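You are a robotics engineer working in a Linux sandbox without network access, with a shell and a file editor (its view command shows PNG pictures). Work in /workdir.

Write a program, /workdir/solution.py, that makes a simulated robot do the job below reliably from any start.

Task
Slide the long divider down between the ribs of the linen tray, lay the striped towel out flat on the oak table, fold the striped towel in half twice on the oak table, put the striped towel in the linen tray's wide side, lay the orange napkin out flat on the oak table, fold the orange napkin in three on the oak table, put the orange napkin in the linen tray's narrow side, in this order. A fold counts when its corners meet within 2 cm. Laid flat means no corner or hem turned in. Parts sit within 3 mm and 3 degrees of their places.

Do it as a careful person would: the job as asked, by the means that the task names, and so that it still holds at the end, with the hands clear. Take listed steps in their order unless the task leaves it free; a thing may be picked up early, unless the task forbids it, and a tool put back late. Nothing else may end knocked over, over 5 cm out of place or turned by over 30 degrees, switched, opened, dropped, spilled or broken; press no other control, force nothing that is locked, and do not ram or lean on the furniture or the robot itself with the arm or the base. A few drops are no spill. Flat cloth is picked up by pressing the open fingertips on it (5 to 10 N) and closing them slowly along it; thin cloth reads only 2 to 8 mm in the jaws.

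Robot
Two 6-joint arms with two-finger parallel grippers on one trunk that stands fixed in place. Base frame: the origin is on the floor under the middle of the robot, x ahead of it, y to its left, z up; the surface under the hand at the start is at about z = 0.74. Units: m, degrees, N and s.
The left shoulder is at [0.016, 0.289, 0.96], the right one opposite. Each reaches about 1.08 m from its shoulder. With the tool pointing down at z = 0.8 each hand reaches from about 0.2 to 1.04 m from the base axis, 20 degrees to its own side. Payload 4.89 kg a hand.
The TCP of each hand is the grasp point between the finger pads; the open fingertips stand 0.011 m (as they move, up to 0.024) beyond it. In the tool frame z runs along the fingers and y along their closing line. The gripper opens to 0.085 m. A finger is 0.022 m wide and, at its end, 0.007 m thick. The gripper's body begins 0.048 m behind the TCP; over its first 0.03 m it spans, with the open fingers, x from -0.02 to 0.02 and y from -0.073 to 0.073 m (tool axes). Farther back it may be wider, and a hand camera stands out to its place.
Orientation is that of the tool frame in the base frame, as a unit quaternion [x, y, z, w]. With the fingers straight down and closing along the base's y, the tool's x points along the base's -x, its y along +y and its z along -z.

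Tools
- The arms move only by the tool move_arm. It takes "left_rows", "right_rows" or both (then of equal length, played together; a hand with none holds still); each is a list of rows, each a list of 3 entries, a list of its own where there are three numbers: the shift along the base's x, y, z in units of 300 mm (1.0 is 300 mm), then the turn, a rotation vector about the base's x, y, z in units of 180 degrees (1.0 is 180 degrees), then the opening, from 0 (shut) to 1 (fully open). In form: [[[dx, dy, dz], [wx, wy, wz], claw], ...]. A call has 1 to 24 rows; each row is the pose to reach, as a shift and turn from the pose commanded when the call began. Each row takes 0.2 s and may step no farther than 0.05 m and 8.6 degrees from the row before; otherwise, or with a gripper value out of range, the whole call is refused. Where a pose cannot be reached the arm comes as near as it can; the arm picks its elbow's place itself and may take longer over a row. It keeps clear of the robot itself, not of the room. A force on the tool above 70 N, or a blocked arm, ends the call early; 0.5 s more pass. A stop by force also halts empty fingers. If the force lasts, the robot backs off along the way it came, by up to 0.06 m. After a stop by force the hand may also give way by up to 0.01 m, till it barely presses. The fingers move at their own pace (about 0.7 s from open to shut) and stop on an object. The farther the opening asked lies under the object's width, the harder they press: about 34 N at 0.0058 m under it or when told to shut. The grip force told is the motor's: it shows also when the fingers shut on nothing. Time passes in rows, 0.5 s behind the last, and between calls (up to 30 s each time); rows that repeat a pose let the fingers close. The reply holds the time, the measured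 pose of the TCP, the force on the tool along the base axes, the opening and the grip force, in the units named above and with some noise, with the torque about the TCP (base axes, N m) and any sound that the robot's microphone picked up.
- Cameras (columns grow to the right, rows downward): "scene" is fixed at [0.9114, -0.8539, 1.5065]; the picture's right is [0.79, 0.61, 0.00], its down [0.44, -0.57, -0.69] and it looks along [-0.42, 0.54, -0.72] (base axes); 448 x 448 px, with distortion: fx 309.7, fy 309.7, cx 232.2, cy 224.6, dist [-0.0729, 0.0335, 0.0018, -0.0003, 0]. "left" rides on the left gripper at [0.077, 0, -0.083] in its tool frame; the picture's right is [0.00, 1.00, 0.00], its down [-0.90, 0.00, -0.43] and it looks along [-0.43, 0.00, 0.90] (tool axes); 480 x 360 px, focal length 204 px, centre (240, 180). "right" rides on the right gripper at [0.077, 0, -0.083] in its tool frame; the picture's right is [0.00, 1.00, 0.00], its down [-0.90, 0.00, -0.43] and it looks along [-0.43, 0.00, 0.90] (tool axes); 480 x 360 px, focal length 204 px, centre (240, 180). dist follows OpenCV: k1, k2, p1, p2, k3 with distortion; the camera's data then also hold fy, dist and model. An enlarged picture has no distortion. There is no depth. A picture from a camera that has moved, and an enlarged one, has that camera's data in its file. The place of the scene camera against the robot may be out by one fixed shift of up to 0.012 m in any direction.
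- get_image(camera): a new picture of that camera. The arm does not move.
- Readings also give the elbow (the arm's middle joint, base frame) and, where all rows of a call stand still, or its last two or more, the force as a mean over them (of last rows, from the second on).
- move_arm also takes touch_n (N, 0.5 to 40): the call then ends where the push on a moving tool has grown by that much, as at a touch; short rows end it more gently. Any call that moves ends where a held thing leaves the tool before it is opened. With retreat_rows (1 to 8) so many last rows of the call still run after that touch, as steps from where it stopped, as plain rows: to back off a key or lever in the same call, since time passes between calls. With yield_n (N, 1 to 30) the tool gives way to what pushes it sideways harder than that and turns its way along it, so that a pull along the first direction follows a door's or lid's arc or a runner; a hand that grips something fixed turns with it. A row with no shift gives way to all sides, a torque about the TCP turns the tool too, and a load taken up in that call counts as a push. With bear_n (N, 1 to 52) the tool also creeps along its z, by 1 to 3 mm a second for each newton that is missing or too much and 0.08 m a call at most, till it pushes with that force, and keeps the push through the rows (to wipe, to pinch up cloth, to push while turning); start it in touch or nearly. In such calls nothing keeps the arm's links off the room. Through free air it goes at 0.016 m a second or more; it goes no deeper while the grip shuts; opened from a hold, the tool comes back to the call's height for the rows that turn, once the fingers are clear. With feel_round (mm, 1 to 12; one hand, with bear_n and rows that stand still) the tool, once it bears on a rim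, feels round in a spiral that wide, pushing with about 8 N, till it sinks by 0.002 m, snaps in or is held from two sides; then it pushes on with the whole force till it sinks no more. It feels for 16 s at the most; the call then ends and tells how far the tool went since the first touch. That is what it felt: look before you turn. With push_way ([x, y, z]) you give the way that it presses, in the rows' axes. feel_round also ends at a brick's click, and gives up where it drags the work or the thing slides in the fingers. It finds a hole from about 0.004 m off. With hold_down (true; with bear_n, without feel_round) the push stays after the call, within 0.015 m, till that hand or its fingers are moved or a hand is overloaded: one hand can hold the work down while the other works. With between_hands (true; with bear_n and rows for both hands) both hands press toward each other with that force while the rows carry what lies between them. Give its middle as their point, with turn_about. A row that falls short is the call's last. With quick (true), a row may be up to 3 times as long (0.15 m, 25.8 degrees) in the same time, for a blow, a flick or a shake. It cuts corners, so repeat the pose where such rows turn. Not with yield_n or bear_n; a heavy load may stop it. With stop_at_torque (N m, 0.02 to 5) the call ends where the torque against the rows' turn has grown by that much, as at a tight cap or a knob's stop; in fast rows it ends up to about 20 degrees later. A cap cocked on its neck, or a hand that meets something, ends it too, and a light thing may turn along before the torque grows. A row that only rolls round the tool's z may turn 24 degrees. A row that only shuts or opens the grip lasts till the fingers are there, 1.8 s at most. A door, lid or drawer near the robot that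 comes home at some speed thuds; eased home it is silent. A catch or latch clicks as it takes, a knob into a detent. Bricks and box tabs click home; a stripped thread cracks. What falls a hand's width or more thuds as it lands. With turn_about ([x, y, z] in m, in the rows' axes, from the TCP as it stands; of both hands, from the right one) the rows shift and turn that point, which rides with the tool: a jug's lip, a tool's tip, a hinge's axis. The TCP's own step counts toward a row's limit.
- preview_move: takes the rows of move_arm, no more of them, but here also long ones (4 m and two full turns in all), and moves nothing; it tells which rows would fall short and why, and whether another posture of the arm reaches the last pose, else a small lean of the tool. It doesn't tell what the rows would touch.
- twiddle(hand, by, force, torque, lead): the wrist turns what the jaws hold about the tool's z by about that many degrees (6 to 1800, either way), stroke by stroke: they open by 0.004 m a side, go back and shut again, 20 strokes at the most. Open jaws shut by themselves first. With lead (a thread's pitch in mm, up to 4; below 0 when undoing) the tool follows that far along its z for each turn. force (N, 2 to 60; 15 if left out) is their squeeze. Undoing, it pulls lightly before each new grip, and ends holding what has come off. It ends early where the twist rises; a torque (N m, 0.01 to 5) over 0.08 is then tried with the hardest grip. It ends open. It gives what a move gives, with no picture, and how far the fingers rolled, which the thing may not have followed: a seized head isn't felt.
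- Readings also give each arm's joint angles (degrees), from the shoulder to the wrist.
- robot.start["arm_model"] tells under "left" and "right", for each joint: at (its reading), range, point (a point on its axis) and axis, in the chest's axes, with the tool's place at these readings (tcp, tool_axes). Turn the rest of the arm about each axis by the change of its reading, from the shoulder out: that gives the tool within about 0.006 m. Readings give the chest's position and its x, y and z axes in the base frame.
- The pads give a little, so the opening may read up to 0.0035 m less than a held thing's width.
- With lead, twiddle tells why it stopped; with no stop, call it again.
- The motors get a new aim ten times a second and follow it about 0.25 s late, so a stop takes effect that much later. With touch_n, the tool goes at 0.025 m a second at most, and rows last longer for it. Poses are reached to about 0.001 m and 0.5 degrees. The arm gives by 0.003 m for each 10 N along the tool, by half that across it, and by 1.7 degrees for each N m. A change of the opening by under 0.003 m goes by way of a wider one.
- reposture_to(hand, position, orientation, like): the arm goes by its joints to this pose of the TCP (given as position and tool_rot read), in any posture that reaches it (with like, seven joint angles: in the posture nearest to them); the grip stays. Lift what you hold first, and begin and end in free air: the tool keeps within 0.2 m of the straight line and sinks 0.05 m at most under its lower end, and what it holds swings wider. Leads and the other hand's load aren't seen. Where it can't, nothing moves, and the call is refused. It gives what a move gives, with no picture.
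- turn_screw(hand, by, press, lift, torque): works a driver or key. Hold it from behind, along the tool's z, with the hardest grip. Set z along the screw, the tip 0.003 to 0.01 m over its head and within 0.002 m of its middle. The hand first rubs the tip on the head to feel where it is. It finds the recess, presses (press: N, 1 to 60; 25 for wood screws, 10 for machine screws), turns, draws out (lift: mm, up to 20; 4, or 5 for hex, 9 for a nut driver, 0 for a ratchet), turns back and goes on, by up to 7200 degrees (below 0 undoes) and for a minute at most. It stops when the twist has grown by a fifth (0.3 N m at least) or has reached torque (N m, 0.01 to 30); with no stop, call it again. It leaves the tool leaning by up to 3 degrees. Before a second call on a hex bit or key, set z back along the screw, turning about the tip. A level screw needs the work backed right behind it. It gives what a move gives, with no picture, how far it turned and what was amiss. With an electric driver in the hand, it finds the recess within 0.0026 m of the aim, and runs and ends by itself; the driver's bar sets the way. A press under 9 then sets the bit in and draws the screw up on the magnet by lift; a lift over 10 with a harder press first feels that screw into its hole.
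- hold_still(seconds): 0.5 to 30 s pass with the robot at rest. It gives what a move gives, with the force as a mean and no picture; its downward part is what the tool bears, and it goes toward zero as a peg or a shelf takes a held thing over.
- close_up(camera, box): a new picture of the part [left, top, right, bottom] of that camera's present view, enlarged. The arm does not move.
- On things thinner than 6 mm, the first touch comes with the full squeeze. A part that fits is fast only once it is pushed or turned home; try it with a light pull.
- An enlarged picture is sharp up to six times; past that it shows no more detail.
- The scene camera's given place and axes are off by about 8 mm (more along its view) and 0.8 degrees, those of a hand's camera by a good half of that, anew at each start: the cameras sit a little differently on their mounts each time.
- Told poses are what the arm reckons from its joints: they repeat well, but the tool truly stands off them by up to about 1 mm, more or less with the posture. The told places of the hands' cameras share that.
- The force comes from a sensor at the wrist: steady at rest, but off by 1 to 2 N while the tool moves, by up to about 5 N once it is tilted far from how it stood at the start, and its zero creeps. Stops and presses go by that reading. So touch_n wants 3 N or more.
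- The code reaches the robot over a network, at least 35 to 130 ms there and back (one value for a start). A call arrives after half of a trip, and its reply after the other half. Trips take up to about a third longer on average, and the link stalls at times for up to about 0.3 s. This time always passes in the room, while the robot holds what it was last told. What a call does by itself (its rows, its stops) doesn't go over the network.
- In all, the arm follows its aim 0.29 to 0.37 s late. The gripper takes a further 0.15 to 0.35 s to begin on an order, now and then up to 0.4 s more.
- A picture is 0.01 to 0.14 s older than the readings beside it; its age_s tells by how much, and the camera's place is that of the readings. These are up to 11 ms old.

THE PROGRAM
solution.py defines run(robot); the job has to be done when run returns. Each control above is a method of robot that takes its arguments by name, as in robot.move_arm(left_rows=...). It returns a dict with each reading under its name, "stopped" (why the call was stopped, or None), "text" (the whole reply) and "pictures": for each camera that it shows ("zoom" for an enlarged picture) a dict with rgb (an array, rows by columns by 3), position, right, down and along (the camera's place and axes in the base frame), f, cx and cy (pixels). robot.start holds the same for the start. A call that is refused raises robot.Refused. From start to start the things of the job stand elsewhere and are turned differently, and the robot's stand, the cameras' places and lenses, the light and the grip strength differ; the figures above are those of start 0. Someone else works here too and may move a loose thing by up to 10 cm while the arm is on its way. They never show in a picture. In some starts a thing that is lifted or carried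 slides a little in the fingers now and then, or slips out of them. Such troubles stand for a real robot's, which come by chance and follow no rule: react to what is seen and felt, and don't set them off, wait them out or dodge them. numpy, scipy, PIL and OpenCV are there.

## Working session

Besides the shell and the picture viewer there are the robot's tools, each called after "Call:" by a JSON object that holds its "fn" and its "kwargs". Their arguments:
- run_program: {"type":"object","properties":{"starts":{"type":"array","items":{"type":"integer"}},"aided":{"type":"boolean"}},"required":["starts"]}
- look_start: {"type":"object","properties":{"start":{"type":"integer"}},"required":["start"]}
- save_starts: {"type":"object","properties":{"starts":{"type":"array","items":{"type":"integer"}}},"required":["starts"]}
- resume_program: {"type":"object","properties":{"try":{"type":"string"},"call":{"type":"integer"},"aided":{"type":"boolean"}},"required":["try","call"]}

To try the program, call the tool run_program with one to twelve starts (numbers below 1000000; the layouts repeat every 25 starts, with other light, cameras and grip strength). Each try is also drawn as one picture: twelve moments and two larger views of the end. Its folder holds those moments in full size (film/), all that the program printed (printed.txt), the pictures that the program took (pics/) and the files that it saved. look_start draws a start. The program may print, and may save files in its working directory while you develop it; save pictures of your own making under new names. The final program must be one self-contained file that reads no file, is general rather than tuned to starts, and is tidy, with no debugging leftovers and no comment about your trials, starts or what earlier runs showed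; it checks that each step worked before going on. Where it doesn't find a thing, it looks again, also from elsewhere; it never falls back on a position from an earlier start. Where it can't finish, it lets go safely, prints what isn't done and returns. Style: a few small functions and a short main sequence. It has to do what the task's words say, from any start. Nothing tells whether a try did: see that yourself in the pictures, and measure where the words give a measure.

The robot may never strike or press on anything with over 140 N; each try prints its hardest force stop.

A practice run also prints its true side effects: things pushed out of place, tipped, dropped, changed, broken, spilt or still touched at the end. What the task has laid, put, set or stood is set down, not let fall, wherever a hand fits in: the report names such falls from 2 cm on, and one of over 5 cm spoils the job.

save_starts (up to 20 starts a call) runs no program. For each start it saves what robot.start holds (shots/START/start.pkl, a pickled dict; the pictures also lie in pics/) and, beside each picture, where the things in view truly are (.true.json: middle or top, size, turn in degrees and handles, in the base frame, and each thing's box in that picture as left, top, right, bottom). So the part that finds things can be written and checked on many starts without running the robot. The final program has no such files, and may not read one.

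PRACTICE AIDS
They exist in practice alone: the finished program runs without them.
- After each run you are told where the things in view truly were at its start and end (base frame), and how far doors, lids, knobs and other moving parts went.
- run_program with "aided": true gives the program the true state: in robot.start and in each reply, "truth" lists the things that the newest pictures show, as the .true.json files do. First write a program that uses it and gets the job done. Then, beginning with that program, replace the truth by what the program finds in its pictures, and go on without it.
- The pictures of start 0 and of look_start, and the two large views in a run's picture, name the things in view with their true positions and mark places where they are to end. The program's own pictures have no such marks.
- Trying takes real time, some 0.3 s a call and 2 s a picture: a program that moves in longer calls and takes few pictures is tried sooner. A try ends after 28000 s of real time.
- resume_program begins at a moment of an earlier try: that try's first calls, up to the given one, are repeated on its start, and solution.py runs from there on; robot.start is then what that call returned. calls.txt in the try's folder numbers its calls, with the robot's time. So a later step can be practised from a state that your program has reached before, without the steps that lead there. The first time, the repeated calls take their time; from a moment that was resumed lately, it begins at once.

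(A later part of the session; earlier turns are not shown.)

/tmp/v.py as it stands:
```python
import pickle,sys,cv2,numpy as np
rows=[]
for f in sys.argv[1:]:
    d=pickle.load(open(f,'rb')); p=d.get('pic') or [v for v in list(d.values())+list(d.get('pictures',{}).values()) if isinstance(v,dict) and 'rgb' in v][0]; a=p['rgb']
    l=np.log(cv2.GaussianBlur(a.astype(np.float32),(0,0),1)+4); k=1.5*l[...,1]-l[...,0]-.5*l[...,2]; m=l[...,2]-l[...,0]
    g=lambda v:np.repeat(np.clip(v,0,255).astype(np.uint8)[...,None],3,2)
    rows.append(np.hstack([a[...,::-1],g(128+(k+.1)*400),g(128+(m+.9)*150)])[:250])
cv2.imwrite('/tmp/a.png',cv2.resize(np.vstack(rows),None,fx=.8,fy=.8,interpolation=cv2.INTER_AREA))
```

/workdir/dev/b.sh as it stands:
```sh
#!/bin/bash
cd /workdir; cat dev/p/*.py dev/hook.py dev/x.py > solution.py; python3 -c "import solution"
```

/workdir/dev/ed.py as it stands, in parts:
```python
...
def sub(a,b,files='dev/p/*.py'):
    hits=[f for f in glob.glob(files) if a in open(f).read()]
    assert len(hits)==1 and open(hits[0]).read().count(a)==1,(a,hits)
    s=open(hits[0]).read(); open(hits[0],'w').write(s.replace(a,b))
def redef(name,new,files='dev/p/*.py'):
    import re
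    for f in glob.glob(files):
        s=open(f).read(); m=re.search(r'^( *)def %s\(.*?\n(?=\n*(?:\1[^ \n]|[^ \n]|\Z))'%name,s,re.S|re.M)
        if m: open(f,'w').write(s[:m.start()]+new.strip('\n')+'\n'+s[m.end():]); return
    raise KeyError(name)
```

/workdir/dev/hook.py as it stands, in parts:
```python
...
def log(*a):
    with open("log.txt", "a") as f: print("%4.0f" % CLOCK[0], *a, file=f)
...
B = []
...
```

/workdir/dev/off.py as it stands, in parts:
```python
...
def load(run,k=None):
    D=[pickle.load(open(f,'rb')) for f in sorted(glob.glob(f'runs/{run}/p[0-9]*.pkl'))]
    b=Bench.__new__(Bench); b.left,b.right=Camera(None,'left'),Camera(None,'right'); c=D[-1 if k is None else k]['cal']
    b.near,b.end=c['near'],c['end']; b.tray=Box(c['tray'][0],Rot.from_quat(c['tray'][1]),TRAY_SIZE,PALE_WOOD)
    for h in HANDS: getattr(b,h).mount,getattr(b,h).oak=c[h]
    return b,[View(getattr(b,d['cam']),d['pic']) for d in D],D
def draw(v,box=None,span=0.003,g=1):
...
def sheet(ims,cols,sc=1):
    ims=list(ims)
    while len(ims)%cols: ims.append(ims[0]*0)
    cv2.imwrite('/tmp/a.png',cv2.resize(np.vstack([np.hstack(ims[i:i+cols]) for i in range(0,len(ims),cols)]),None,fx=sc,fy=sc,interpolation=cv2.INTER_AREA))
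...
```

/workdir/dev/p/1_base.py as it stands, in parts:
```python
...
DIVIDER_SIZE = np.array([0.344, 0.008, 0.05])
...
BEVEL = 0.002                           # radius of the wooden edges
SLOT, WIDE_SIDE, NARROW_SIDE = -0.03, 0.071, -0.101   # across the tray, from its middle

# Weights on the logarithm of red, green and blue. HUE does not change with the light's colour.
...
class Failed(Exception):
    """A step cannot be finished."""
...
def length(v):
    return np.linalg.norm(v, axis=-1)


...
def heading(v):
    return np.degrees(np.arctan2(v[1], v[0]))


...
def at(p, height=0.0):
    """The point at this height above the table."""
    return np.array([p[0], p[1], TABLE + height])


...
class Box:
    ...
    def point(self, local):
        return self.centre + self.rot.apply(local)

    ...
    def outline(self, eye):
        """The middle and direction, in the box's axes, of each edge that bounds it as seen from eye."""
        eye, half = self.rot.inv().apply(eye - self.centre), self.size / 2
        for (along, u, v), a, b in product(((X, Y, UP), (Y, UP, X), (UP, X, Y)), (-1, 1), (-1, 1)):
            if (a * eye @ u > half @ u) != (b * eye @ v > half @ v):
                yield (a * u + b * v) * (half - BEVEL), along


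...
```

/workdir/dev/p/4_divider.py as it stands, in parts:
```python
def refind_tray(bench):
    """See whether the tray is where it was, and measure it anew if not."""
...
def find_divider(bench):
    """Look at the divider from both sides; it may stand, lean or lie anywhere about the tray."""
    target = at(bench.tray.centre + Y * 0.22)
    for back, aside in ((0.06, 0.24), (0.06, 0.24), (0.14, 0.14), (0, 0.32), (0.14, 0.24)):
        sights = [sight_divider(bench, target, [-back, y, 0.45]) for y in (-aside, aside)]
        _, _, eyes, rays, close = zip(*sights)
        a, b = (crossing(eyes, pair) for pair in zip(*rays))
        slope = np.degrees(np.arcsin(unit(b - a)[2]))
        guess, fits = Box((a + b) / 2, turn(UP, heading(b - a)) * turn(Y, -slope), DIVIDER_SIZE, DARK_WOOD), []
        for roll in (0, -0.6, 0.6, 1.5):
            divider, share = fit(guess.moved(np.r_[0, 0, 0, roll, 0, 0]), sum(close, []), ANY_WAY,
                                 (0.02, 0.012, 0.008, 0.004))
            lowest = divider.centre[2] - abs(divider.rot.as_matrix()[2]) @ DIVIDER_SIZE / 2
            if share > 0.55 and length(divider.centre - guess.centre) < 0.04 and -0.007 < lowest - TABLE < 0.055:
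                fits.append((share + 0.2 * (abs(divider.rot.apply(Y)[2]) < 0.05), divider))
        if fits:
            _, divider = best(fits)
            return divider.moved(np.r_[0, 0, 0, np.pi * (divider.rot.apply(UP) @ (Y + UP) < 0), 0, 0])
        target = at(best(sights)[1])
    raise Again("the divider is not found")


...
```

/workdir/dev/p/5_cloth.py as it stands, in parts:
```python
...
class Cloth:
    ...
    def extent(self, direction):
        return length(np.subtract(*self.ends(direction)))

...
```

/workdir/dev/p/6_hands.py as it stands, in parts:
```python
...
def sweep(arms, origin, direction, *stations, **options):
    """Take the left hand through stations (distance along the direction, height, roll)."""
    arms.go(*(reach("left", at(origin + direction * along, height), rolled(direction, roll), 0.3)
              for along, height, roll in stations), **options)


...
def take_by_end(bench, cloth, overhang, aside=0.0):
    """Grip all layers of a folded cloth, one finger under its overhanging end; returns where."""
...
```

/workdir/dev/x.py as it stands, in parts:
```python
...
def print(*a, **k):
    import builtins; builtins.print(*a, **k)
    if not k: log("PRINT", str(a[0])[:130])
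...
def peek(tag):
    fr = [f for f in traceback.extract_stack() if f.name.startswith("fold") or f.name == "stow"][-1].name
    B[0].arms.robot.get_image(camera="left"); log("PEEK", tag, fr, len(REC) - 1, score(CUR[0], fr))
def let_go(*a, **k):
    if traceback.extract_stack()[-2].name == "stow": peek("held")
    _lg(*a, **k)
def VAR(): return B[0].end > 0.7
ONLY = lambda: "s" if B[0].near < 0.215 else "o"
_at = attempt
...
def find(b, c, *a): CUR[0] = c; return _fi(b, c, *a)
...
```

```bash
cd /workdir; cat dev/p/7_steps.py
```

```text
# ---------------------------------------------------------------- laying out, folding and stowing

def push_back(bench, cloth):
    """Slide a cloth out of the room that the other one needs."""
    front, back = find(bench, cloth, bench.place(0.55, 0.04)).ends(-X)
    if cloth.corners[:, 0].min() < bench.near + 0.48:
        drag(bench, reach("right", front + level(back - front) * 0.16, tool(heading(back - front), 20)),
             reach("right", bench.place(0.67, 0.035), tool(0, 20)), gap=0.04)
        if find(bench, cloth, bench.place(0.62, 0.035)).corners[:, 0].min() < bench.near + 0.47:
            raise Again(f"the {cloth.name} is in the way")


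def fetch(bench, cloth):
    """Slide a rumpled cloth to the front and turn it so that its pleats run from left to right."""
    a, b, c, d = find(bench, cloth, bench.place(0.55, -0.1)).side(Y)
    pleats = (heading(max(a + b - c - d, a + c - b - d, key=length)) - 45) % 180 + 45
    start, yaw = middle(a, b, c, d), (pleats - 45) % 90 + 45
    if pleats < 135:
        via, goal = at([bench.near + 0.33, start[1]]), bench.place(0.28)
    else:
        start, via, goal = start - X * 0.03, bench.place(0.4, -0.06), bench.place(max(0.45 - bench.near, 0.1), 0.03)
    drag(bench, reach("right", start, tool(yaw)), reach("right", via, tool(yaw)),
         reach("right", goal, tool(yaw + 90 - pleats)), gap=0.075)
    if length(middle(*find(bench, cloth, goal).corners) - goal) > 0.08:
        raise Again(f"the {cloth.name} did not come along")


def pull_out(bench, cloth, x):
    """Draw the far hem back to x."""
    (hem, out), goal = cloth.border(X), bench.place(x - bench.near)
    drag(bench, reach("right", hem - out * 0.014, tool(heading(out), -10)), reach("right", goal, tool(0, -10)))
    find(bench, cloth, goal - X * cloth.long / 2)


def pull_in(bench, cloth):
    """Draw the near hem to the table's edge, where a part of it that is turned under falls open."""
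    hem, out = cloth.border(-X)
    edge, inside = (reach("left", bench.place(x), tool(0, -4)) for x in (0.008, 0.113))
    drag(bench, reach("left", hem - out * 0.027, tool(heading(-out), -4)), edge)
    if cloth.extent(X) > cloth.long - 0.085:
        drag(bench, inside, *[edge] * 5, inside)
    find(bench, cloth, bench.place(cloth.long / 3))


def flatten(bench, cloth):
    """Draw the cloth to and fro by its hems until its outline has its full size."""
    goal = max(bench.near + 0.02 + cloth.long, 0.66)
    if cloth.extent(X) < 0.17:
        pull_out(bench, cloth, goal)
    for attempt in range(7):
        if cloth.misfit(cloth.long, cloth.wide).min() > -0.012 - 0.002 * attempt:
            return
        pull_in(bench, cloth)
        pull_out(bench, cloth, goal)
    raise Failed(f"the {cloth.name} does not lie flat")


def turn_across(bench, cloth):
    """Turn the flat cloth by two corners until each hand can reach one of its hems."""
    _, left, right, _ = cloth.side(-X)
    centre, inward = middle(*cloth.corners), level(right - left) * 0.035
    angle = 121 - heading(np.subtract(*cloth.ends(-X))) % 360
    goal = bench.place(min(0.255, 0.56 - bench.near), -0.12)

    def grips(share):
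        spin, to = turn(UP, angle * share), centre + (goal - centre) * share
        return {**reach("left", to + spin.apply(left + inward - centre), spin * tool(-30, 18 * share - 18)),
                **reach("right", to + spin.apply(right - inward - centre), spin * tool(120))}

    drag(bench, *map(grips, np.linspace(0, 1, 10)), gap=0.04)
    if find(bench, cloth, goal, 31).extent(way(121)) < cloth.long - 0.03:
        raise Failed(f"the {cloth.name} did not turn flat")


def check_fold(cloth, long, wide):
    misfit = abs(cloth.misfit(long, wide)).max()
    if misfit > 0.05:
        raise Failed(f"the outline of the folded {cloth.name} is {misfit * 100:.0f} cm off")


def fold_lengthwise(bench, cloth):
    """Lift the cloth by the middle of both hems, so that its halves hang together, and lay it down."""
    arms, (left, right) = bench.arms, find(bench, cloth, middle(*cloth.corners), 31).ends(way(121))
    inward, start, drop = level(right - left) * 0.022, middle(left, right), cloth.wide / 2 - 0.02
    ridge = pinch(bench, cloth, left + inward, right - inward, 0.04)
    line, ahead, end = 105, way(15), bench.place(0.255, -0.085)
    foot = end - ahead * (drop + 0.05)
    arms.go(ridge(start, 0.012), ridge(start, drop * 0.6), ridge(start, drop + 0.02),
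            ridge(middle(start, foot), drop + 0.04, line + 8), ridge(foot, drop + 0.035, line), step=0.03, hold=5)
    arms.go(ridge(foot + ahead * 0.01, drop + 0.02, line), ridge(foot + ahead * 0.09, drop - 0.02, line, 20),
            ridge(end - ahead * 0.02, 0.035, line, 40), ridge(end, 0.012, line, 40), step=0.02)
    let_go(arms, HANDS, ahead * 0.06)
    check_fold(find(bench, cloth, end - ahead * 0.07, 15), cloth.long, cloth.wide / 2)


def fold_across(bench, cloth):
    """Carry one end of the strip over and a little too far, so that its loose corners trail as it lands."""
    grip, (a, b, c, d) = take_by_end(bench, cloth, 0.024, -0.012), cloth.side(Y)
    skew = np.clip(heading(b - a) + heading(d - c), -12, 12)
    end = c + turn(UP, skew).apply((grip - a) * (X - Y)) + [-0.0045, 0.027, 0]
    arc = ((0.34, 0.05, 10), (0.29, 0.09, -35), (0.26, 0.115, -45), (0.21, 0.15, -45), (0.16, 0.15, -45),
           (0.1, 0.135, -45), (0.04, 0.1, -45), (-0.006, 0.06, -45), (0, 0.018, -45))
    bench.arms.go(*(reach("left", at(end + Y * to_go - X * 0.008 * bool(to_go), height),
                          rolled(way(skew * (1 - to_go / 0.4) - 90), roll), 0.3)
                    for to_go, height, roll in arc), step=0.02)
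    let_go(bench.arms, ["left"], -Y * 0.045)
    check_fold(find(bench, cloth, middle(c, d) + Y * cloth.long / 4), cloth.long / 2, cloth.wide / 2)


def turn_round(bench, cloth):
    """Turn the folded cloth end for end, so that it will be carried by the end where its layers are loose."""
    front, back = cloth.ends(-Y)
    tow(bench, front + level(back - front) * 0.075, level(front - back), [bench.place(0.1, 0.06), bench.place(0.15, -0.06)])
    front, back = find(bench, cloth, bench.place(0.14, -0.02)).ends(-Y)
    drag(bench, {"left": (middle(front, back), tool(heading(front - back)))},
         {"left": (bench.place(0.14, -0.02), tool(95))})
    if length(find(bench, cloth, bench.place(0.14, -0.02)).misfit(cloth.long / 2, cloth.wide / 2)) > 0.06:
        raise Failed(f"the {cloth.name} did not keep its folds")


def fold_in_three(bench, cloth):
    """Lift the cloth a third from its near hem, and lay that ridge on the far hem."""
    arms, (right, left, _, _) = bench.arms, find(bench, cloth, middle(*cloth.corners)).side(-X)
    gap, third, inward = 0.044, cloth.long / 3, level(right - left)
    ahead, swing = np.cross(UP, inward), third - gap / 2
    left, right = left + ahead * (third - 0.002) + inward * 0.022, right + ahead * (third - 0.009) - inward * 0.017
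    ridge, start = pinch(bench, cloth, left, right, gap), middle(left, right)
    arms.go(ridge(start, 0.012), ridge(start + ahead * swing * 0.3, swing * 0.82),
            ridge(start + ahead * swing, swing + 0.012, roll=15), step=0.015, hold=2)
    hem = [corner_near(bench, camera, cloth, corner - ahead * gap / 2)
           for camera, corner in zip((bench.left, bench.right), cloth.side(X))]
    line = heading(hem[0] - hem[1]) + 1.7
    ahead = way(line - 90)
    end = middle(*hem) - ahead * (gap / 2 + 0.007) + inward * 0.009
    arms.go(ridge(end - ahead * swing * 0.35, swing * 0.76, line, 33), ridge(end, 0.018, line, 33), step=0.015)
    let_go(arms, HANDS, ahead * 0.06)
    check_fold(find(bench, cloth, end - ahead * 0.02), cloth.wide, third)


def stow(bench, cloth, side, aside, roll):
    """Let the folded cloth hang from one end, set its foot down at the tray's far wall and lay it in."""
    arms, tray = bench.arms, refind_tray(bench)
    edge, long = take_by_end(bench, cloth, 0.027, aside), cloth.extent(Y)
    end, along = at(tray.point([-0.1, side, 0])), tray.rot.apply(X)
    peek("grip")
    sweep(arms, edge, -Y, (0.02, 0.05, 15), (0.05, 0.09, roll - 20), (0.08, 0.16, roll - 15),
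          (0.1, long + 0.075, roll - 10), step=0.025)
    peek("hang")
    if cloth.name[0] == "o" and VAR():
        brink = end - along * (end[0] - bench.near + MOULDING) / along[0]
        wall = length(end - brink) - 0.077
        sweep(arms, brink, along, (-0.025, long + 0.075, 35), step=0.03, hold=4)
        sweep(arms, brink, along, (-0.025, 0.035, 42), step=0.03)
        peek("low")
        sweep(arms, brink, along, (wall - 0.09, 0.035, 35), (wall - 0.02, 0.08, 30), step=0.02)
        peek("flat")
        sweep(arms, brink, along, (wall + 0.08, 0.075, 30), (wall + 0.2, 0.04, 28), (wall + 0.285, 0.024, 22), step=0.02)
        let_go(arms, ["left"], along * 0.03)
    else:
        sweep(arms, end, along, (long + 0.025, long + 0.075, roll), step=0.03, hold=6)
        peek("over")
        sweep(arms, end, along, (long + 0.025, long - 0.005, roll), (long - 0.08, long - 0.045, roll),
              (0.04, 0.05, roll + 10), (0.015, 0.026, 28), (0, 0.024, 28), step=0.02)
        let_go(arms, ["left"], -along * 0.035)
    find(bench, cloth, at(tray.point(Y * side)))


# ---------------------------------------------------------------- the job

def stand_clear(arms):
    """Set down whatever is held, open the fingers and raise both hands."""
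    for hand in HANDS:
        p, _, gap = arms.aim[hand]
        if gap < 0.001 < arms.width(hand):
            arms.go({hand: (at(p, 0.015),)}, touch_n=6)
        arms.shift([hand], 0, max(gap, arms.width(hand) + 0.02), rows=3)
        arms.go({hand: (at(p, max(p[2] - TABLE, 0.2)),)})


def attempt(bench, step, *things):
    for _ in range(10):
        try:
            return step(bench, *things)
        except Again as trouble:
            print(f"Trying again: {trouble}.")
            stand_clear(bench.arms)
    raise Failed("ten attempts went wrong")


def run(robot):
    bench = Bench(robot)
    towel, napkin = Cloth("striped towel", striped, 0.448, 0.29), Cloth("orange napkin", orange, 0.277, 0.268)
    steps = [("finding the table and the tray", survey),
             ("sliding the divider in", insert_divider),
             ("making room for the towel", push_back, napkin),
             ("fetching the towel", fetch, towel),
             ("laying the towel flat", flatten, towel),
             ("turning the towel", turn_across, towel),
             ("folding the towel once", fold_lengthwise, towel),
             ("folding the towel again", fold_across, towel),
             ("turning the folded towel", turn_round, towel),
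             ("putting the towel in the wide side", stow, towel, WIDE_SIDE, 0.012, -10),
             ("fetching the napkin", fetch, napkin),
             ("laying the napkin flat", flatten, napkin),
             ("folding the napkin in three", fold_in_three, napkin),
             ("putting the napkin in the narrow side", stow, napkin, NARROW_SIDE, 0, 18)]
    try:
        while steps:
            attempt(bench, *steps[0][1:])
            steps.pop(0)
        print("The job is done.")
    except (Failed, robot.Refused) as trouble:
        print(f"Stopped: {trouble}. Not done: {', '.join(step[0] for step in steps)}.")
        stand_clear(bench.arms)
```

```bash
cd /workdir; cat dev/ed.py dev/off.py dev/v.py dev/dv.py; ls runs | tail -30; grep -v fit runs/054_start6/log.txt | cut -c1-200 | head -60
```

```text
import glob
def sub(a,b,files='dev/p/*.py'):
    hits=[f for f in glob.glob(files) if a in open(f).read()]
    assert len(hits)==1 and open(hits[0]).read().count(a)==1,(a,hits)
    s=open(hits[0]).read(); open(hits[0],'w').write(s.replace(a,b))
def redef(name,new,files='dev/p/*.py'):
    import re
    for f in glob.glob(files):
        s=open(f).read(); m=re.search(r'^( *)def %s\(.*?\n(?=\n*(?:\1[^ \n]|[^ \n]|\Z))'%name,s,re.S|re.M)
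        if m: open(f,'w').write(s[:m.start()]+new.strip('\n')+'\n'+s[m.end():]); return
    raise KeyError(name)
import pickle,glob,time,os,sys
exec(''.join(open(f).read() for f in sorted(glob.glob('dev/p/*.py'))))
np.set_printoptions(precision=1,suppress=True,linewidth=200)
def load(run,k=None):
    D=[pickle.load(open(f,'rb')) for f in sorted(glob.glob(f'runs/{run}/p[0-9]*.pkl'))]
    b=Bench.__new__(Bench); b.left,b.right=Camera(None,'left'),Camera(None,'right'); c=D[-1 if k is None else k]['cal']
    b.near,b.end=c['near'],c['end']; b.tray=Box(c['tray'][0],Rot.from_quat(c['tray'][1]),TRAY_SIZE,PALE_WOOD)
    for h in HANDS: getattr(b,h).mount,getattr(b,h).oak=c[h]
    return b,[View(getattr(b,d['cam']),d['pic']) for d in D],D
def draw(v,box=None,span=0.003,g=1):
    a=np.ascontiguousarray((255*(v.rgb/255)**g).astype(np.uint8)[...,::-1])
    if box is None: return a
    for c,al in box.outline(v.frame()[0]):
        p=v.pixels(box.point(c+np.outer(np.linspace(-.5,.5,40),al*box.size)))
        for q in p: cv2.circle(a,tuple(np.clip(q*16,-1e5,1e5).astype(int)),8,(255,255,0),-1,cv2.LINE_AA,4)
    for m in edge_marks(v,box,span)[0]:
        cv2.circle(a,tuple(((v.centre+v.focal*m[2,:2]/m[2,2])*16).astype(int)),16,(0,0,255),-1,cv2.LINE_AA,4)
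    return a
def sheet(ims,cols,sc=1):
    ims=list(ims)
    while len(ims)%cols: ims.append(ims[0]*0)
    cv2.imwrite('/tmp/a.png',cv2.resize(np.vstack([np.hstack(ims[i:i+cols]) for i in range(0,len(ims),cols)]),None,fx=sc,fy=sc,interpolation=cv2.INTER_AREA))
if os.path.exists('/tmp/a.png'): os.remove('/tmp/a.png')
class Replay:
    def __init__(s,run,k=0): s.D=[pickle.load(open(f,'rb')) for f in sorted(glob.glob(f'runs/{run}/p[0-9]*.pkl'))]; s.k=k; s.robot=s; s.T={x['name']:x for d in s.D[:3] for x in d['truth'] or []}
    def go(s,*a,**k): pass
    shift=go
    def get_image(s,camera,**k): s.k+=1; p=s.D[s.k-1]['pic']; return dict(pictures={camera:p,'zoom':p})
    close_up=get_image
def replay(run):
    b=Bench.__new__(Bench); b.arms=Replay(run); b.left,b.right=Camera(b.arms,'left'),Camera(b.arms,'right'); return b
# python3 dev/v.py RUN regex [starts] : top-down crops of the logged looks
exec(open('dev/off.py').read())
import re
ims=[]; n=0
for d in sorted(glob.glob(f'runs/{sys.argv[1]}_start*')):
    if len(sys.argv)>3 and d.split('start')[1] not in sys.argv[3].split(','): continue
    L=[l.split() for l in open(d+'/log.txt') if ' see ' in l and re.search(sys.argv[2],l)]
    if not L: continue
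    b,V,D=load(d[5:]); row=[]
    for l in L:
        k=int(l[2]); t=[x for x in D[k]['truth'] or [] if x['name'][:2]=={'s':'st','o':'or'}[l[4]]]
        c=b.place(0)[:2]+np.array(eval(l[5]))/1000; R=float(os.environ.get('R',0.17))
        P=grid(c-R,c+R-1e-6,R/140,0.003)[::-1,::-1]
        a=cv2.remap(draw(V[k],g=0.8),V[k].pixels(P).astype(np.float32),None,cv2.INTER_CUBIC)
        for i,p in enumerate(t[0]['own_corners'] if t else []): cv2.circle(a,tuple(((c-p[:2])[::-1]*140/R+140).astype(int)),2,[(0,0,255),(0,255,255),(255,255,0),(255,0,0)][i],-1)
        cv2.putText(a,f"{d.split('start')[1]} {k} {l[3][:12]}",(3,14),0,.5,(255,255,255),1); row.append(a)
    ims.append(row); n=max(n,len(row))
if os.environ.get('C'): sheet(sum(ims,[]),int(os.environ['C']))
else: sheet([a for r in ims for a in r+[r[0]*0]*(n-len(r))],n)
exec(open('dev/off.py').read())
ims=[]
for s in sys.argv[2].split(','):
    b,V,D=load(f'{sys.argv[1]}_start{s}',30); print('==',s); last=None; n=0
    for k,d in enumerate(D):
        if d['who'][-1]!='look' or 'insert_divider' not in d['who']: continue
        t=[x for x in d['truth'] if x['name']=='long divider']; tr=[x for x in d['truth'] if x['name']=='linen tray']
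        if not t: continue
        t=t[0]; p=(b.tray.rot.inv().apply(t['centre']-at(b.tray.point(Y*SLOT),0.03))*1000).round().astype(int)
        if last is not None and abs(p-last).max()<4: continue
        last=p; n+=1
        if 1<n<int(sys.argv[3]): print(int(d['t']),k,d['who'][-2][:7],p,round(t['yaw']-heading(b.tray.rot.apply(X))),t.get('tilt'),'T',((tr[0]['centre']-b.tray.centre)[:2]*1000).round() if tr else '',end=' | ')
        if n==2: a=draw(V[k],g=.7)[:240,80:400].copy(); cv2.putText(a,s,(5,20),0,.7,(255,255,255),2); ims.append(a)
    print()
sheet(ims,4,1.2)
052_start0
052_start1
052_start10
052_start11
052_start12
052_start3
052_start5
052_start6
052_start7
052_start8
053_start0
053_start10
053_start11
053_start14
053_start16
053_start17
053_start5
053_start8
054_start10
054_start12
054_start14
054_start16
054_start18
054_start2
054_start22
054_start23
054_start24
054_start3
054_start6
054_start8
  39 table [291.4,769.9] [0.68, 0.17, 0.74] [0.73, 0.33, 0.762]
  39 DONE survey 
  62 RAISE carry Again('the divider slipped out of the fingers')
  62 PRINT Trying again: the divider slipped out of the fingers.
 141 PRINT Trying again: the divider is not found.
 225 PRINT Trying again: the divider is not found.
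 309 PRINT Trying again: the divider is not found.
 394 PRINT Trying again: the divider is not found.
 478 PRINT Trying again: the divider is not found.
 562 PRINT Trying again: the divider is not found.
 647 PRINT Trying again: the divider is not found.
 732 PRINT Trying again: the divider is not found.
 816 PRINT Trying again: the divider is not found.
 823 RAISE attempt Failed('ten attempts went wrong')
 823 PRINT Stopped: ten attempts went wrong. Not done: sliding the divider in, making room for the towel, fetching the towel, laying the towe
```

```bash
cd /workdir; cat > /tmp/q.py <<'E'
exec(open('dev/off.py').read())
b,V,D=load('054_start6',30)
for k,d in enumerate(D[:70]):
    t=[x for x in d['truth'] or [] if x['name']=='long divider']
    if d['who'][-1]=='look' and k>25: print(k,int(d['t']),d['cam'],d['who'][-3:],t and {a:t[0][a] for a in t[0] if a not in('name','box','size')})
ks=[k for k,d in enumerate(D) if d['who'][-1]=='look' and 'sight_divider' in d['who']]
print(ks[:12]); print([x for x in D[ks[2]]['truth']])
sheet([draw(V[k],g=.7) for k in ks[2:8]],3)
E
python3 /tmp/q.py; grep fit runs/054_start6/log.txt | sed -n 10,34p
```

```text
28 41 left ['find_divider', 'sight_divider', 'look'] {'centre': [0.768, 0.616, 0.777], 'yaw': -11.0, 'tilt': 0, 'foot_top_z': [0.752, 0.802]}
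31 49 left ['find_divider', 'sight_divider', 'look'] {'centre': [0.768, 0.616, 0.777], 'yaw': -11.0, 'tilt': 0, 'foot_top_z': [0.752, 0.802]}
34 71 left ['find_divider', 'sight_divider', 'look'] {'centre': [0.718, 0.567, 0.76], 'yaw': 17.0, 'tilt': 93, 'foot_top_z': [0.74, 0.78]}
37 78 left ['find_divider', 'sight_divider', 'look'] {'centre': [0.718, 0.567, 0.76], 'yaw': 17.0, 'tilt': 93, 'foot_top_z': [0.74, 0.78]}
40 87 left ['find_divider', 'sight_divider', 'look'] {'centre': [0.718, 0.567, 0.76], 'yaw': 17.0, 'tilt': 93, 'foot_top_z': [0.74, 0.78]}
43 94 left ['find_divider', 'sight_divider', 'look'] {'centre': [0.718, 0.567, 0.76], 'yaw': 17.0, 'tilt': 93, 'foot_top_z': [0.74, 0.78]}
46 103 left ['find_divider', 'sight_divider', 'look'] {'centre': [0.718, 0.567, 0.76], 'yaw': 17.0, 'tilt': 93, 'foot_top_z': [0.74, 0.78]}
49 110 left ['find_divider', 'sight_divider', 'look'] {'centre': [0.718, 0.567, 0.76], 'yaw': 17.0, 'tilt': 93, 'foot_top_z': [0.74, 0.78]}
52 118 left ['find_divider', 'sight_divider', 'look'] {'centre': [0.718, 0.567, 0.76], 'yaw': 17.0, 'tilt': 93, 'foot_top_z': [0.74, 0.78]}
55 125 left ['find_divider', 'sight_divider', 'look'] {'centre': [0.718, 0.567, 0.76], 'yaw': 17.0, 'tilt': 93, 'foot_top_z': [0.74, 0.78]}
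58 134 left ['find_divider', 'sight_divider', 'look'] {'centre': [0.718, 0.567, 0.76], 'yaw': 17.0, 'tilt': 93, 'foot_top_z': [0.74, 0.78]}
61 141 left ['find_divider', 'sight_divider', 'look'] {'centre': [0.718, 0.567, 0.76], 'yaw': 17.0, 'tilt': 93, 'foot_top_z': [0.74, 0.78]}
64 154 left ['find_divider', 'sight_divider', 'look'] {'centre': [0.718, 0.567, 0.76], 'yaw': 17.0, 'tilt': 93, 'foot_top_z': [0.74, 0.78]}
67 161 left ['find_divider', 'sight_divider', 'look'] {'centre': [0.718, 0.567, 0.76], 'yaw': 17.0, 'tilt': 93, 'foot_top_z': [0.74, 0.78]}
[28, 31, 34, 37, 40, 43, 46, 49, 52, 55, 58, 61]
[{'name': 'linen tray', 'centre': [0.73, 0.33, 0.762], 'size': [0.35, 0.36, 0.045], 'yaw': -86.0, 'tilt': 0, 'foot_top_z': [0.74, 0.785]}, {'name': 'long divider', 'centre': [0.718, 0.567, 0.76], 'size': [0.344, 0.008, 0.05], 'yaw': 17.0, 'tilt': 93, 'foot_top_z': [0.74, 0.78]}, {'name': 'striped towel', 'centre': [0.824, -0.284, 0.745], 'corners': [[0.729, -0.138, 0.745], [0.71, -0.423, 0.758], [0.937, -0.428, 0.741], [0.922, -0.143, 0.741]], 'top_z': 0.763, 'own_corners': [[0.755, -0.138, 0.741], [0.735, -0.422, 0.741], [0.937, -0.428, 0.741], [0.922, -0.143, 0.741]], 'lies_open': 0.49}, {'name': 'oak table', 'top': [0.68, 0.17, 0.74], 'size': [1.2, 0.78], 'yaw': -90.0}, {'name': "linen tray's wide side", 'top': [0.725, 0.401, 0.745], 'size': [0.194, 0.344], 'yaw': -86.0}, {'name': 'orange napkin', 'centre': [0.839, -0.003, 0.744], 'corners': [[0.694, 0.008, 0.741], [0.743, -0.116, 0.754], [0.984, -0.023, 0.741], [0.927, 0.129, 0.741]], 'top_z': 0.76, 'own_corners': [[0.724, -0.08, 0.741], [0.972, 0.007, 0.741], [0.927, 0.129, 0.741], [0.694, 0.008, 0.741]], 'lies_open': 0.52}, {'name': "linen tray's narrow side", 'top': [0.737, 0.229, 0.745], 'size': [0.134, 0.344], 'yaw':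 -86.0}]
  78 fit D 40 4 4 [-34.1,236.4,19.9][-38.13,-12.43,8.41] 0.41
  78 fit D 40 4 4 [-34.0,242.6,14.8][-21.97,-13.06,8.05] 0.39
  78 fit D 40 4 4 [-17.1,253.7,5.2][82.2,-12.96,8.11] 0.49
  78 fit D 40 4 4 [-16.9,253.7,5.2][82.36,-12.95,8.12] 0.49
  94 fit D 46 4 4 [-34.7,242.7,16.1][-25.11,-12.51,8.68] 0.39
  94 fit D 46 4 4 [-36.4,242.5,15.7][-25.07,-12.51,8.67] 0.39
  94 fit D 46 4 4 [-16.8,254.1,5.8][81.4,-12.24,8.82] 0.47
  94 fit D 46 4 4 [-17.0,254.1,5.7][81.51,-12.35,8.76] 0.48
 110 fit D 52 4 4 [-40.0,244.9,46.7][-32.29,-17.59,9.29] 0.33
 110 fit D 52 4 4 [-42.1,243.7,53.7][-27.63,-18.93,8.84] 0.26
 110 fit D 52 4 4 [-40.0,252.4,17.5][67.86,-17.54,9.32] 0.35
 110 fit D 52 4 4 [-40.0,252.4,17.5][67.78,-17.53,9.31] 0.35
 126 fit D 58 4 4 [0.2,279.9,-33.8][-32.52,-5.0,12.95] 0.54
 126 fit D 58 4 4 [0.2,280.1,-33.7][-32.24,-5.12,13.01] 0.52
 126 fit D 58 4 4 [1.4,277.6,0.2][32.81,-4.82,12.99] 0.39
 126 fit D 58 4 4 [3.7,268.2,-12.7][88.53,-5.64,12.38] 0.49
 141 fit D 64 4 4 [-48.2,240.4,17.8][-29.41,-11.51,9.59] 0.40
 141 fit D 64 4 4 [-32.1,243.4,20.4][-29.45,-11.79,9.43] 0.37
 141 fit D 64 4 4 [-23.7,254.2,4.6][81.25,-12.7,8.93] 0.42
 141 fit D 64 4 4 [-23.6,254.2,4.6][81.49,-12.64,8.96] 0.43
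 162 fit D 70 4 4 [-27.0,242.9,17.5][-22.5,-12.08,8.64] 0.39
 162 fit D 70 4 4 [-22.1,243.7,18.6][-22.28,-12.17,8.6] 0.40
 162 fit D 70 4 4 [-16.4,253.6,6.0][81.48,-12.08,8.62] 0.47
 162 fit D 70 4 4 [-16.3,253.7,5.9][81.58,-12.1,8.61] 0.47
 178 fit D 76 4 4 [-37.3,237.2,21.4][-34.69,-12.74,8.47] 0.40
```

View /tmp/a.png

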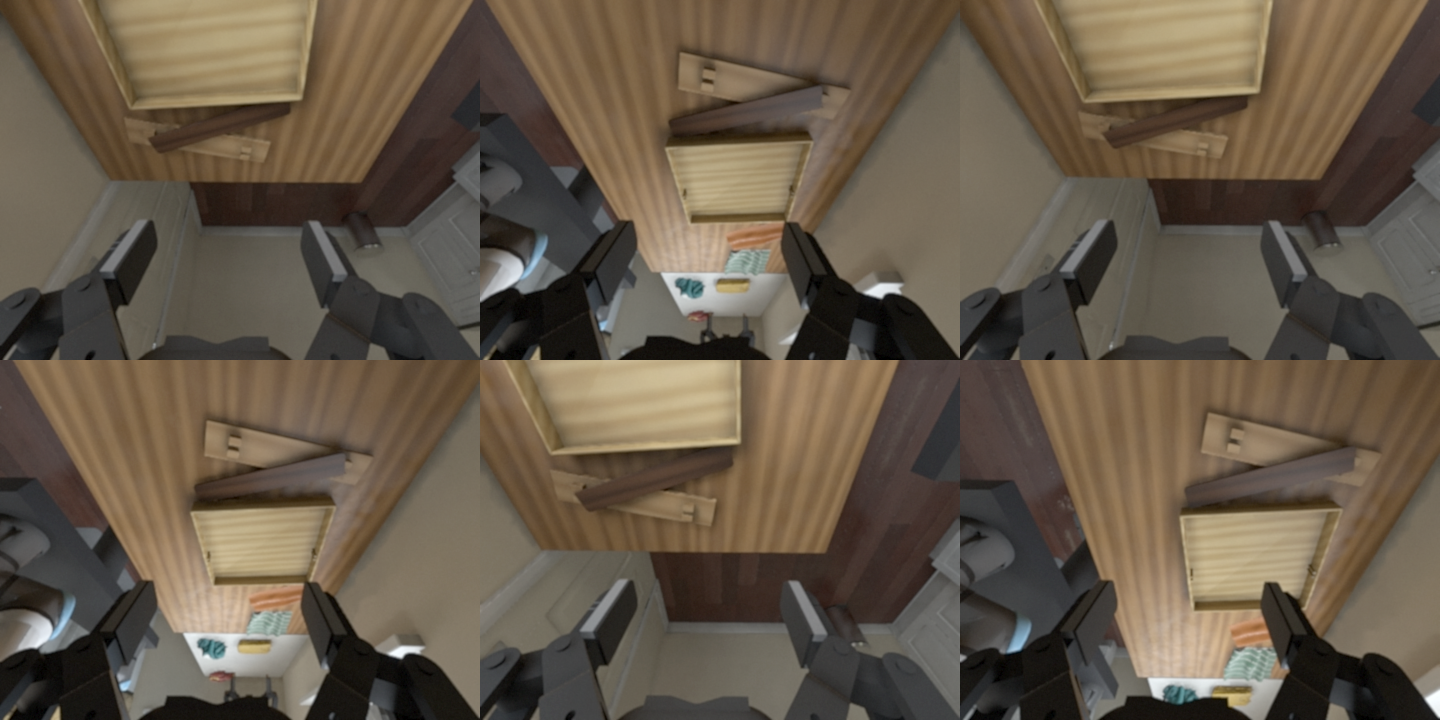

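```bash
cd /workdir; grep -h ' see .* \(fold_[a-z_]*\|stow\|turn_round\) ' runs/05[34]_*/log.txt | awk '{print $4,$5,$8}' | grep -v 'lengthwise s \[4[0-9][0-9],2[0-9][0-9]\|three o \[2[0-9][0-9],2[0-9][0-9]' | sort | awk '{k=$1" "$2; a[k]=a[k]" "$3} END{for(k in a) print k":"a[k]}'
cat > /tmp/q.py <<'E'
exec(open('dev/off.py').read())
for d in sorted(glob.glob('runs/05[34]_start*')):
    L=[l.split() for l in open(d+'/log.txt') if ' see ' in l and ' stow ' in l]
    if not L: continue
    b,V,D=load(d[5:])
    for l in L:
        c=Cloth('s',striped,.448,.29) if l[4]=='s' else Cloth('o',orange,.277,.268)
        sp,co,w=outline(b,V[int(l[2])],c); side=WIDE_SIDE if l[4]=='s' else NARROW_SIDE
        q=b.tray.rot.inv().apply(sp-b.tray.point(Y*side))*1000
        print(d[5:],l[4],q.min(0)[:2].round(),q.max(0)[:2].round(),len(sp)*4//100,end=' | ')
E
python3 /tmp/q.py
```

```text
fold_across s: [222,158,224,144] [222,160,228,138] [224,156,225,148] [224,158,221,148] [224,158,223,146] [225,154,226,144] [226,156,224,144] [226,158,226,142] [226,160,225,146] [228,156,223,146] [229,154,226,146] [232,156,222,140] [236,158,225,146]
fold_in_three o: [271,94,282,108] [273,96,288,108] [274,106,281,95] [274,83,288,94] [274,86,288,98] [274,92,278,94] [274,96,290,87] [275,92,284,108] [275,96,283,104] [276,96,284,102] [278,94,276,98] [280,88,282,84]
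stow o: [109,68,126,84] [132,127,168,134] [160,92,111,153] [176,59,173,108] [276,104,275,84] [276,85,283,104] [278,87,291,102] [278,92,285,104] [282,102,267,96] [282,102,277,80] [282,84,286,90] [282,85,297,88] [282,98,274,94] [283,98,280,90] [284,106,275,82] [284,88,280,96] [286,104,281,84] [292,88,280,86]
turn_round s: [219,156,229,145] [220,146,224,162] [221,153,220,155] [221,155,224,149] [223,153,223,151] [224,144,220,162] [224,146,226,158] [224,146,228,160] [224,148,222,160] [224,148,230,160] [224,155,223,152] [224,156,225,146] [224,157,224,146] [224,157,224,146] [226,140,224,162] [226,142,222,156] [226,142,224,162] [226,144,222,158] [226,157,224,149] [227,157,226,153] [228,144,228,156] [228,144,234,160] [228,150,226,156] [228,151,223,148] [232,155,226,142] [234,155,225,148]
stow s: [222,144,233,152] [224,150,236,164] [224,153,236,150] [226,141,239,156] [226,146,232,160] [228,144,232,158] [228,147,231,153] [228,147,234,150] [228,147,235,156] [230,150,230,154] [230,158,228,150] [232,143,236,146] [232,154,232,142] [232,162,229,144] [236,154,226,152] [236,162,231,146] [238,162,230,138] [242,160,229,146] [360,191,244,149]
fold_lengthwise s: [443,149,450,148] [445,147,457,148] [447,147,454,149] [447,149,454,146] [449,150,452,148] [450,147,453,150] [450,147,454,148] [450,147,456,146] [451,149,455,148] [452,147,453,148] [452,147,455,148] [452,148,454,148] [453,147,455,148]
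053_start0 s [-99. -87.] [144.  76.] 350 | 053_start0 s [-98. -89.] [146.  80.] 357 | 053_start0 o [-121.  -42.] [163.  63.] 244 | 053_start0 o [-122.  -44.] [163.  63.] 246 | 053_start11 s [-98. -83.] [144.  73.] 354 | 053_start11 s [-98. -83.] [146.  74.] 353 | 053_start11 o [-135.  -56.] [154.  49.] 270 | 053_start11 o [-133.  -60.] [149.  49.] 273 | 053_start14 s [-91. -84.] [148.  72.] 348 | 053_start14 s [-93. -82.] [150.  79.] 348 | 053_start14 o [-134.  -59.] [153.  49.] 269 | 053_start14 o [-130.  -59.] [153.  48.] 269 | 053_start16 s [-85. -87.] [154.  74.] 356 | 053_start16 s [-85. -86.] [158.  75.] 354 | 053_start16 o [-133.  -52.] [160.  47.] 257 | 053_start16 o [-131.  -50.] [160.  48.] 256 | 053_start17 s [-85. -84.] [152.  73.] 351 | 053_start17 s [-85. -82.] [154.  78.] 353 | 053_start17 o [-127.  -54.] [161.  47.] 263 | 053_start17 o [-125.  -57.] [157.  46.] 268 | 053_start5 s [-98. -82.] [146.  78.] 354 | 053_start5 s [-96. -81.] [146.  78.] 352 | 053_start5 o [-133.  -53.] [151.  54.] 271 | 053_start5 o [-132.  -53.] [152.  54.] 271 | 053_start8 s [-84. -82.] [154.  76.] 349 | 053_start8 s [169. -97.] [351. 257.] 383 | 054_start10 s [-138.  -90.] [99. 72.] 349 | 054_start12 o [-426.  267.] [-317.  402.] 102 | 054_start14 o [-134.  -49.] [151.  56.] 268 | 054_start16 s [-130.  -99.] [104.  70.] 357 | 054_start18 o [-479.   65.] [-283.  222.] 212 | 054_start2 o [-368.   80.] [-160.  221.] 162 | 054_start22 s [-128.  -90.] [110.  76.] 358 | 054_start23 s [-128.  -88.] [106.  77.] 355 | 054_start24 s [-145.  -88.] [98. 74.] 362 | 054_start3 o [-438.  201.] [-290.  358.] 150 | 054_start8 o [-121.  -57.] [163.  56.] 276 | 
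```

```bash
cd /workdir; cat > /tmp/e.py <<'E'
exec(open('dev/ed.py').read())
sub('''SLOT, WIDE_SIDE, NARROW_SIDE = -0.03, 0.071, -0.101   # across the tray, from its middle
''','''SLOT = -0.03                            # across the tray, from its middle
WIDE_SIDE, NARROW_SIDE = (0.071, 0.194), (-0.101, 0.134)   # the middle and the width of each
''')
redef('stow','''
def stow(bench, cloth, side, width, aside, roll):
    """Let the folded cloth hang from one end, set its foot down at the tray's far wall and lay it in."""
    arms, tray = bench.arms, refind_tray(bench)
    edge, long = take_by_end(bench, cloth, 0.027, aside), cloth.extent(Y)
    end, along = at(tray.point([-0.1, side + aside * 0.6, 0])), tray.rot.apply(X)
    sweep(arms, edge, -Y, (0.02, 0.05, 15), (0.05, 0.09, roll - 20), (0.08, 0.16, roll - 15),
          (0.1, long + 0.075, roll - 10), step=0.025)
    sweep(arms, end, along, (long + 0.025, long + 0.075, roll), step=0.03, hold=6)
    sweep(arms, end, along, (long + 0.025, long - 0.005, roll), (long - 0.08, long - 0.045, roll),
          (0.04, 0.05, roll + 10), (0.015, 0.026, 28), (0, 0.024, 28), step=0.02)
    let_go(arms, ["left"], -along * 0.035)
    centre = at(tray.point(Y * side))
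    spots = tray.rot.inv().apply(find(bench, cloth, centre).spots - centre)
    if (abs(spots[:, :2]) - [DIVIDER_SIZE[0] / 2, width / 2]).max() > 0.02:
        raise Failed(f"the {cloth.name} does not lie within its side of the tray")
''')
sub('''    for back, aside in ((0.06, 0.24), (0.06, 0.24), (0.14, 0.14), (0, 0.32), (0.14, 0.24)):
''','''    for back, aside, needed in ((0.06, 0.24, 0.55), (0.1, 0.14, 0.55), (0.06, 0.2, 0.5), (0.14, 0.1, 0.45),
                                (0.03, 0.14, 0.35)):
''')
sub('if share > 0.55 and length(divider.centre - guess.centre)','if share > needed and length(divider.centre - guess.centre)')
sub('if misfit > 0.05:','if misfit > 0.035:')
sub('heading(hem[0] - hem[1]) + 1.7','heading(hem[0] - hem[1]) + 2.6')
sub('ahead * (gap / 2 + 0.007) + inward * 0.009','ahead * (gap / 2 + 0.007) + inward * 0.011')
sub('ONLY = lambda: "s" if B[0].near < 0.215 else "o"','ONLY = None','dev/x.py')
sub('''    if traceback.extract_stack()[-2].name == "stow": peek("held")
''','','dev/x.py')
E
python3 /tmp/e.py; grep -h 'DONE fold_in_three\|DONE stow H' runs/05[34]_*/log.txt; bash dev/b.sh
```

```text
 631 DONE fold_in_three H[83,84]lat[0,8]out[84,90,273,273]
 724 DONE stow H[67,69]lat[2,9]out[82,102,272,274] x[-122,159]y[-46,62]top29
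 620 DONE fold_in_three H[80,92]lat[4,8]out[81,96,271,274]
 715 DONE stow H[80,100]lat[5,14]out[81,105,274,277] x[-130,147]y[-63,42]top17
 590 DONE fold_in_three H[76,93]lat[2,10]out[83,97,268,275]
 690 DONE stow H[71,101]lat[6,17]out[82,105,271,281] x[-131,149]y[-59,46]top18
 650 DONE fold_in_three H[73,95]lat[6,9]out[79,99,268,275]
 752 DONE stow H[69,87]lat[9,15]out[88,97,271,275] x[-122,153]y[-48,49]top22
 561 DONE fold_in_three H[80,85]lat[4,6]out[82,91,273,275]
 659 DONE stow H[94,73]lat[0,6]out[94,99,270,278] x[-126,152]y[-57,46]top20
 611 DONE fold_in_three H[88,100]lat[2,13]out[90,101,263,273]
 705 DONE stow H[95,70]lat[1,10]out[88,95,278,278] x[-128,151]y[-52,44]top20
 290 DONE fold_in_three H[88,110]lat[6,12]in[5,-2,0,-1]
 212 DONE fold_in_three H[86,107]lat[3,10]in[4,-1,1,4]
 297 DONE stow H[-90,-83]lat[8,6]in[91,84,88,90] x[-135,148]y[-48,41]top28
 210 DONE fold_in_three H[92,97]lat[3,8]in[1,0,2,3]
 291 DONE stow H[130,67]lat[34,28]in[1,33,-19,-36] x[-463,-320]y[62,229]top49
 202 DONE fold_in_three H[101,89]lat[-4,-1]in[4,3,1,3]
 209 DONE fold_in_three H[88,108]lat[9,15]in[5,-1,1,2]
 209 DONE fold_in_three H[88,106]lat[6,11]in[6,-2,0,2]
 293 DONE stow H[89,101]lat[2,13]in[1,1,-2,0] x[-118,165]y[-60,51]top24
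```

```bash
cd /workdir; sed -i 's/stow, towel, WIDE_SIDE,/stow, towel, *WIDE_SIDE,/; s/stow, napkin, NARROW_SIDE,/stow, napkin, *NARROW_SIDE,/' dev/p/7_steps.py; bash dev/b.sh
```

```text
(no output)
```

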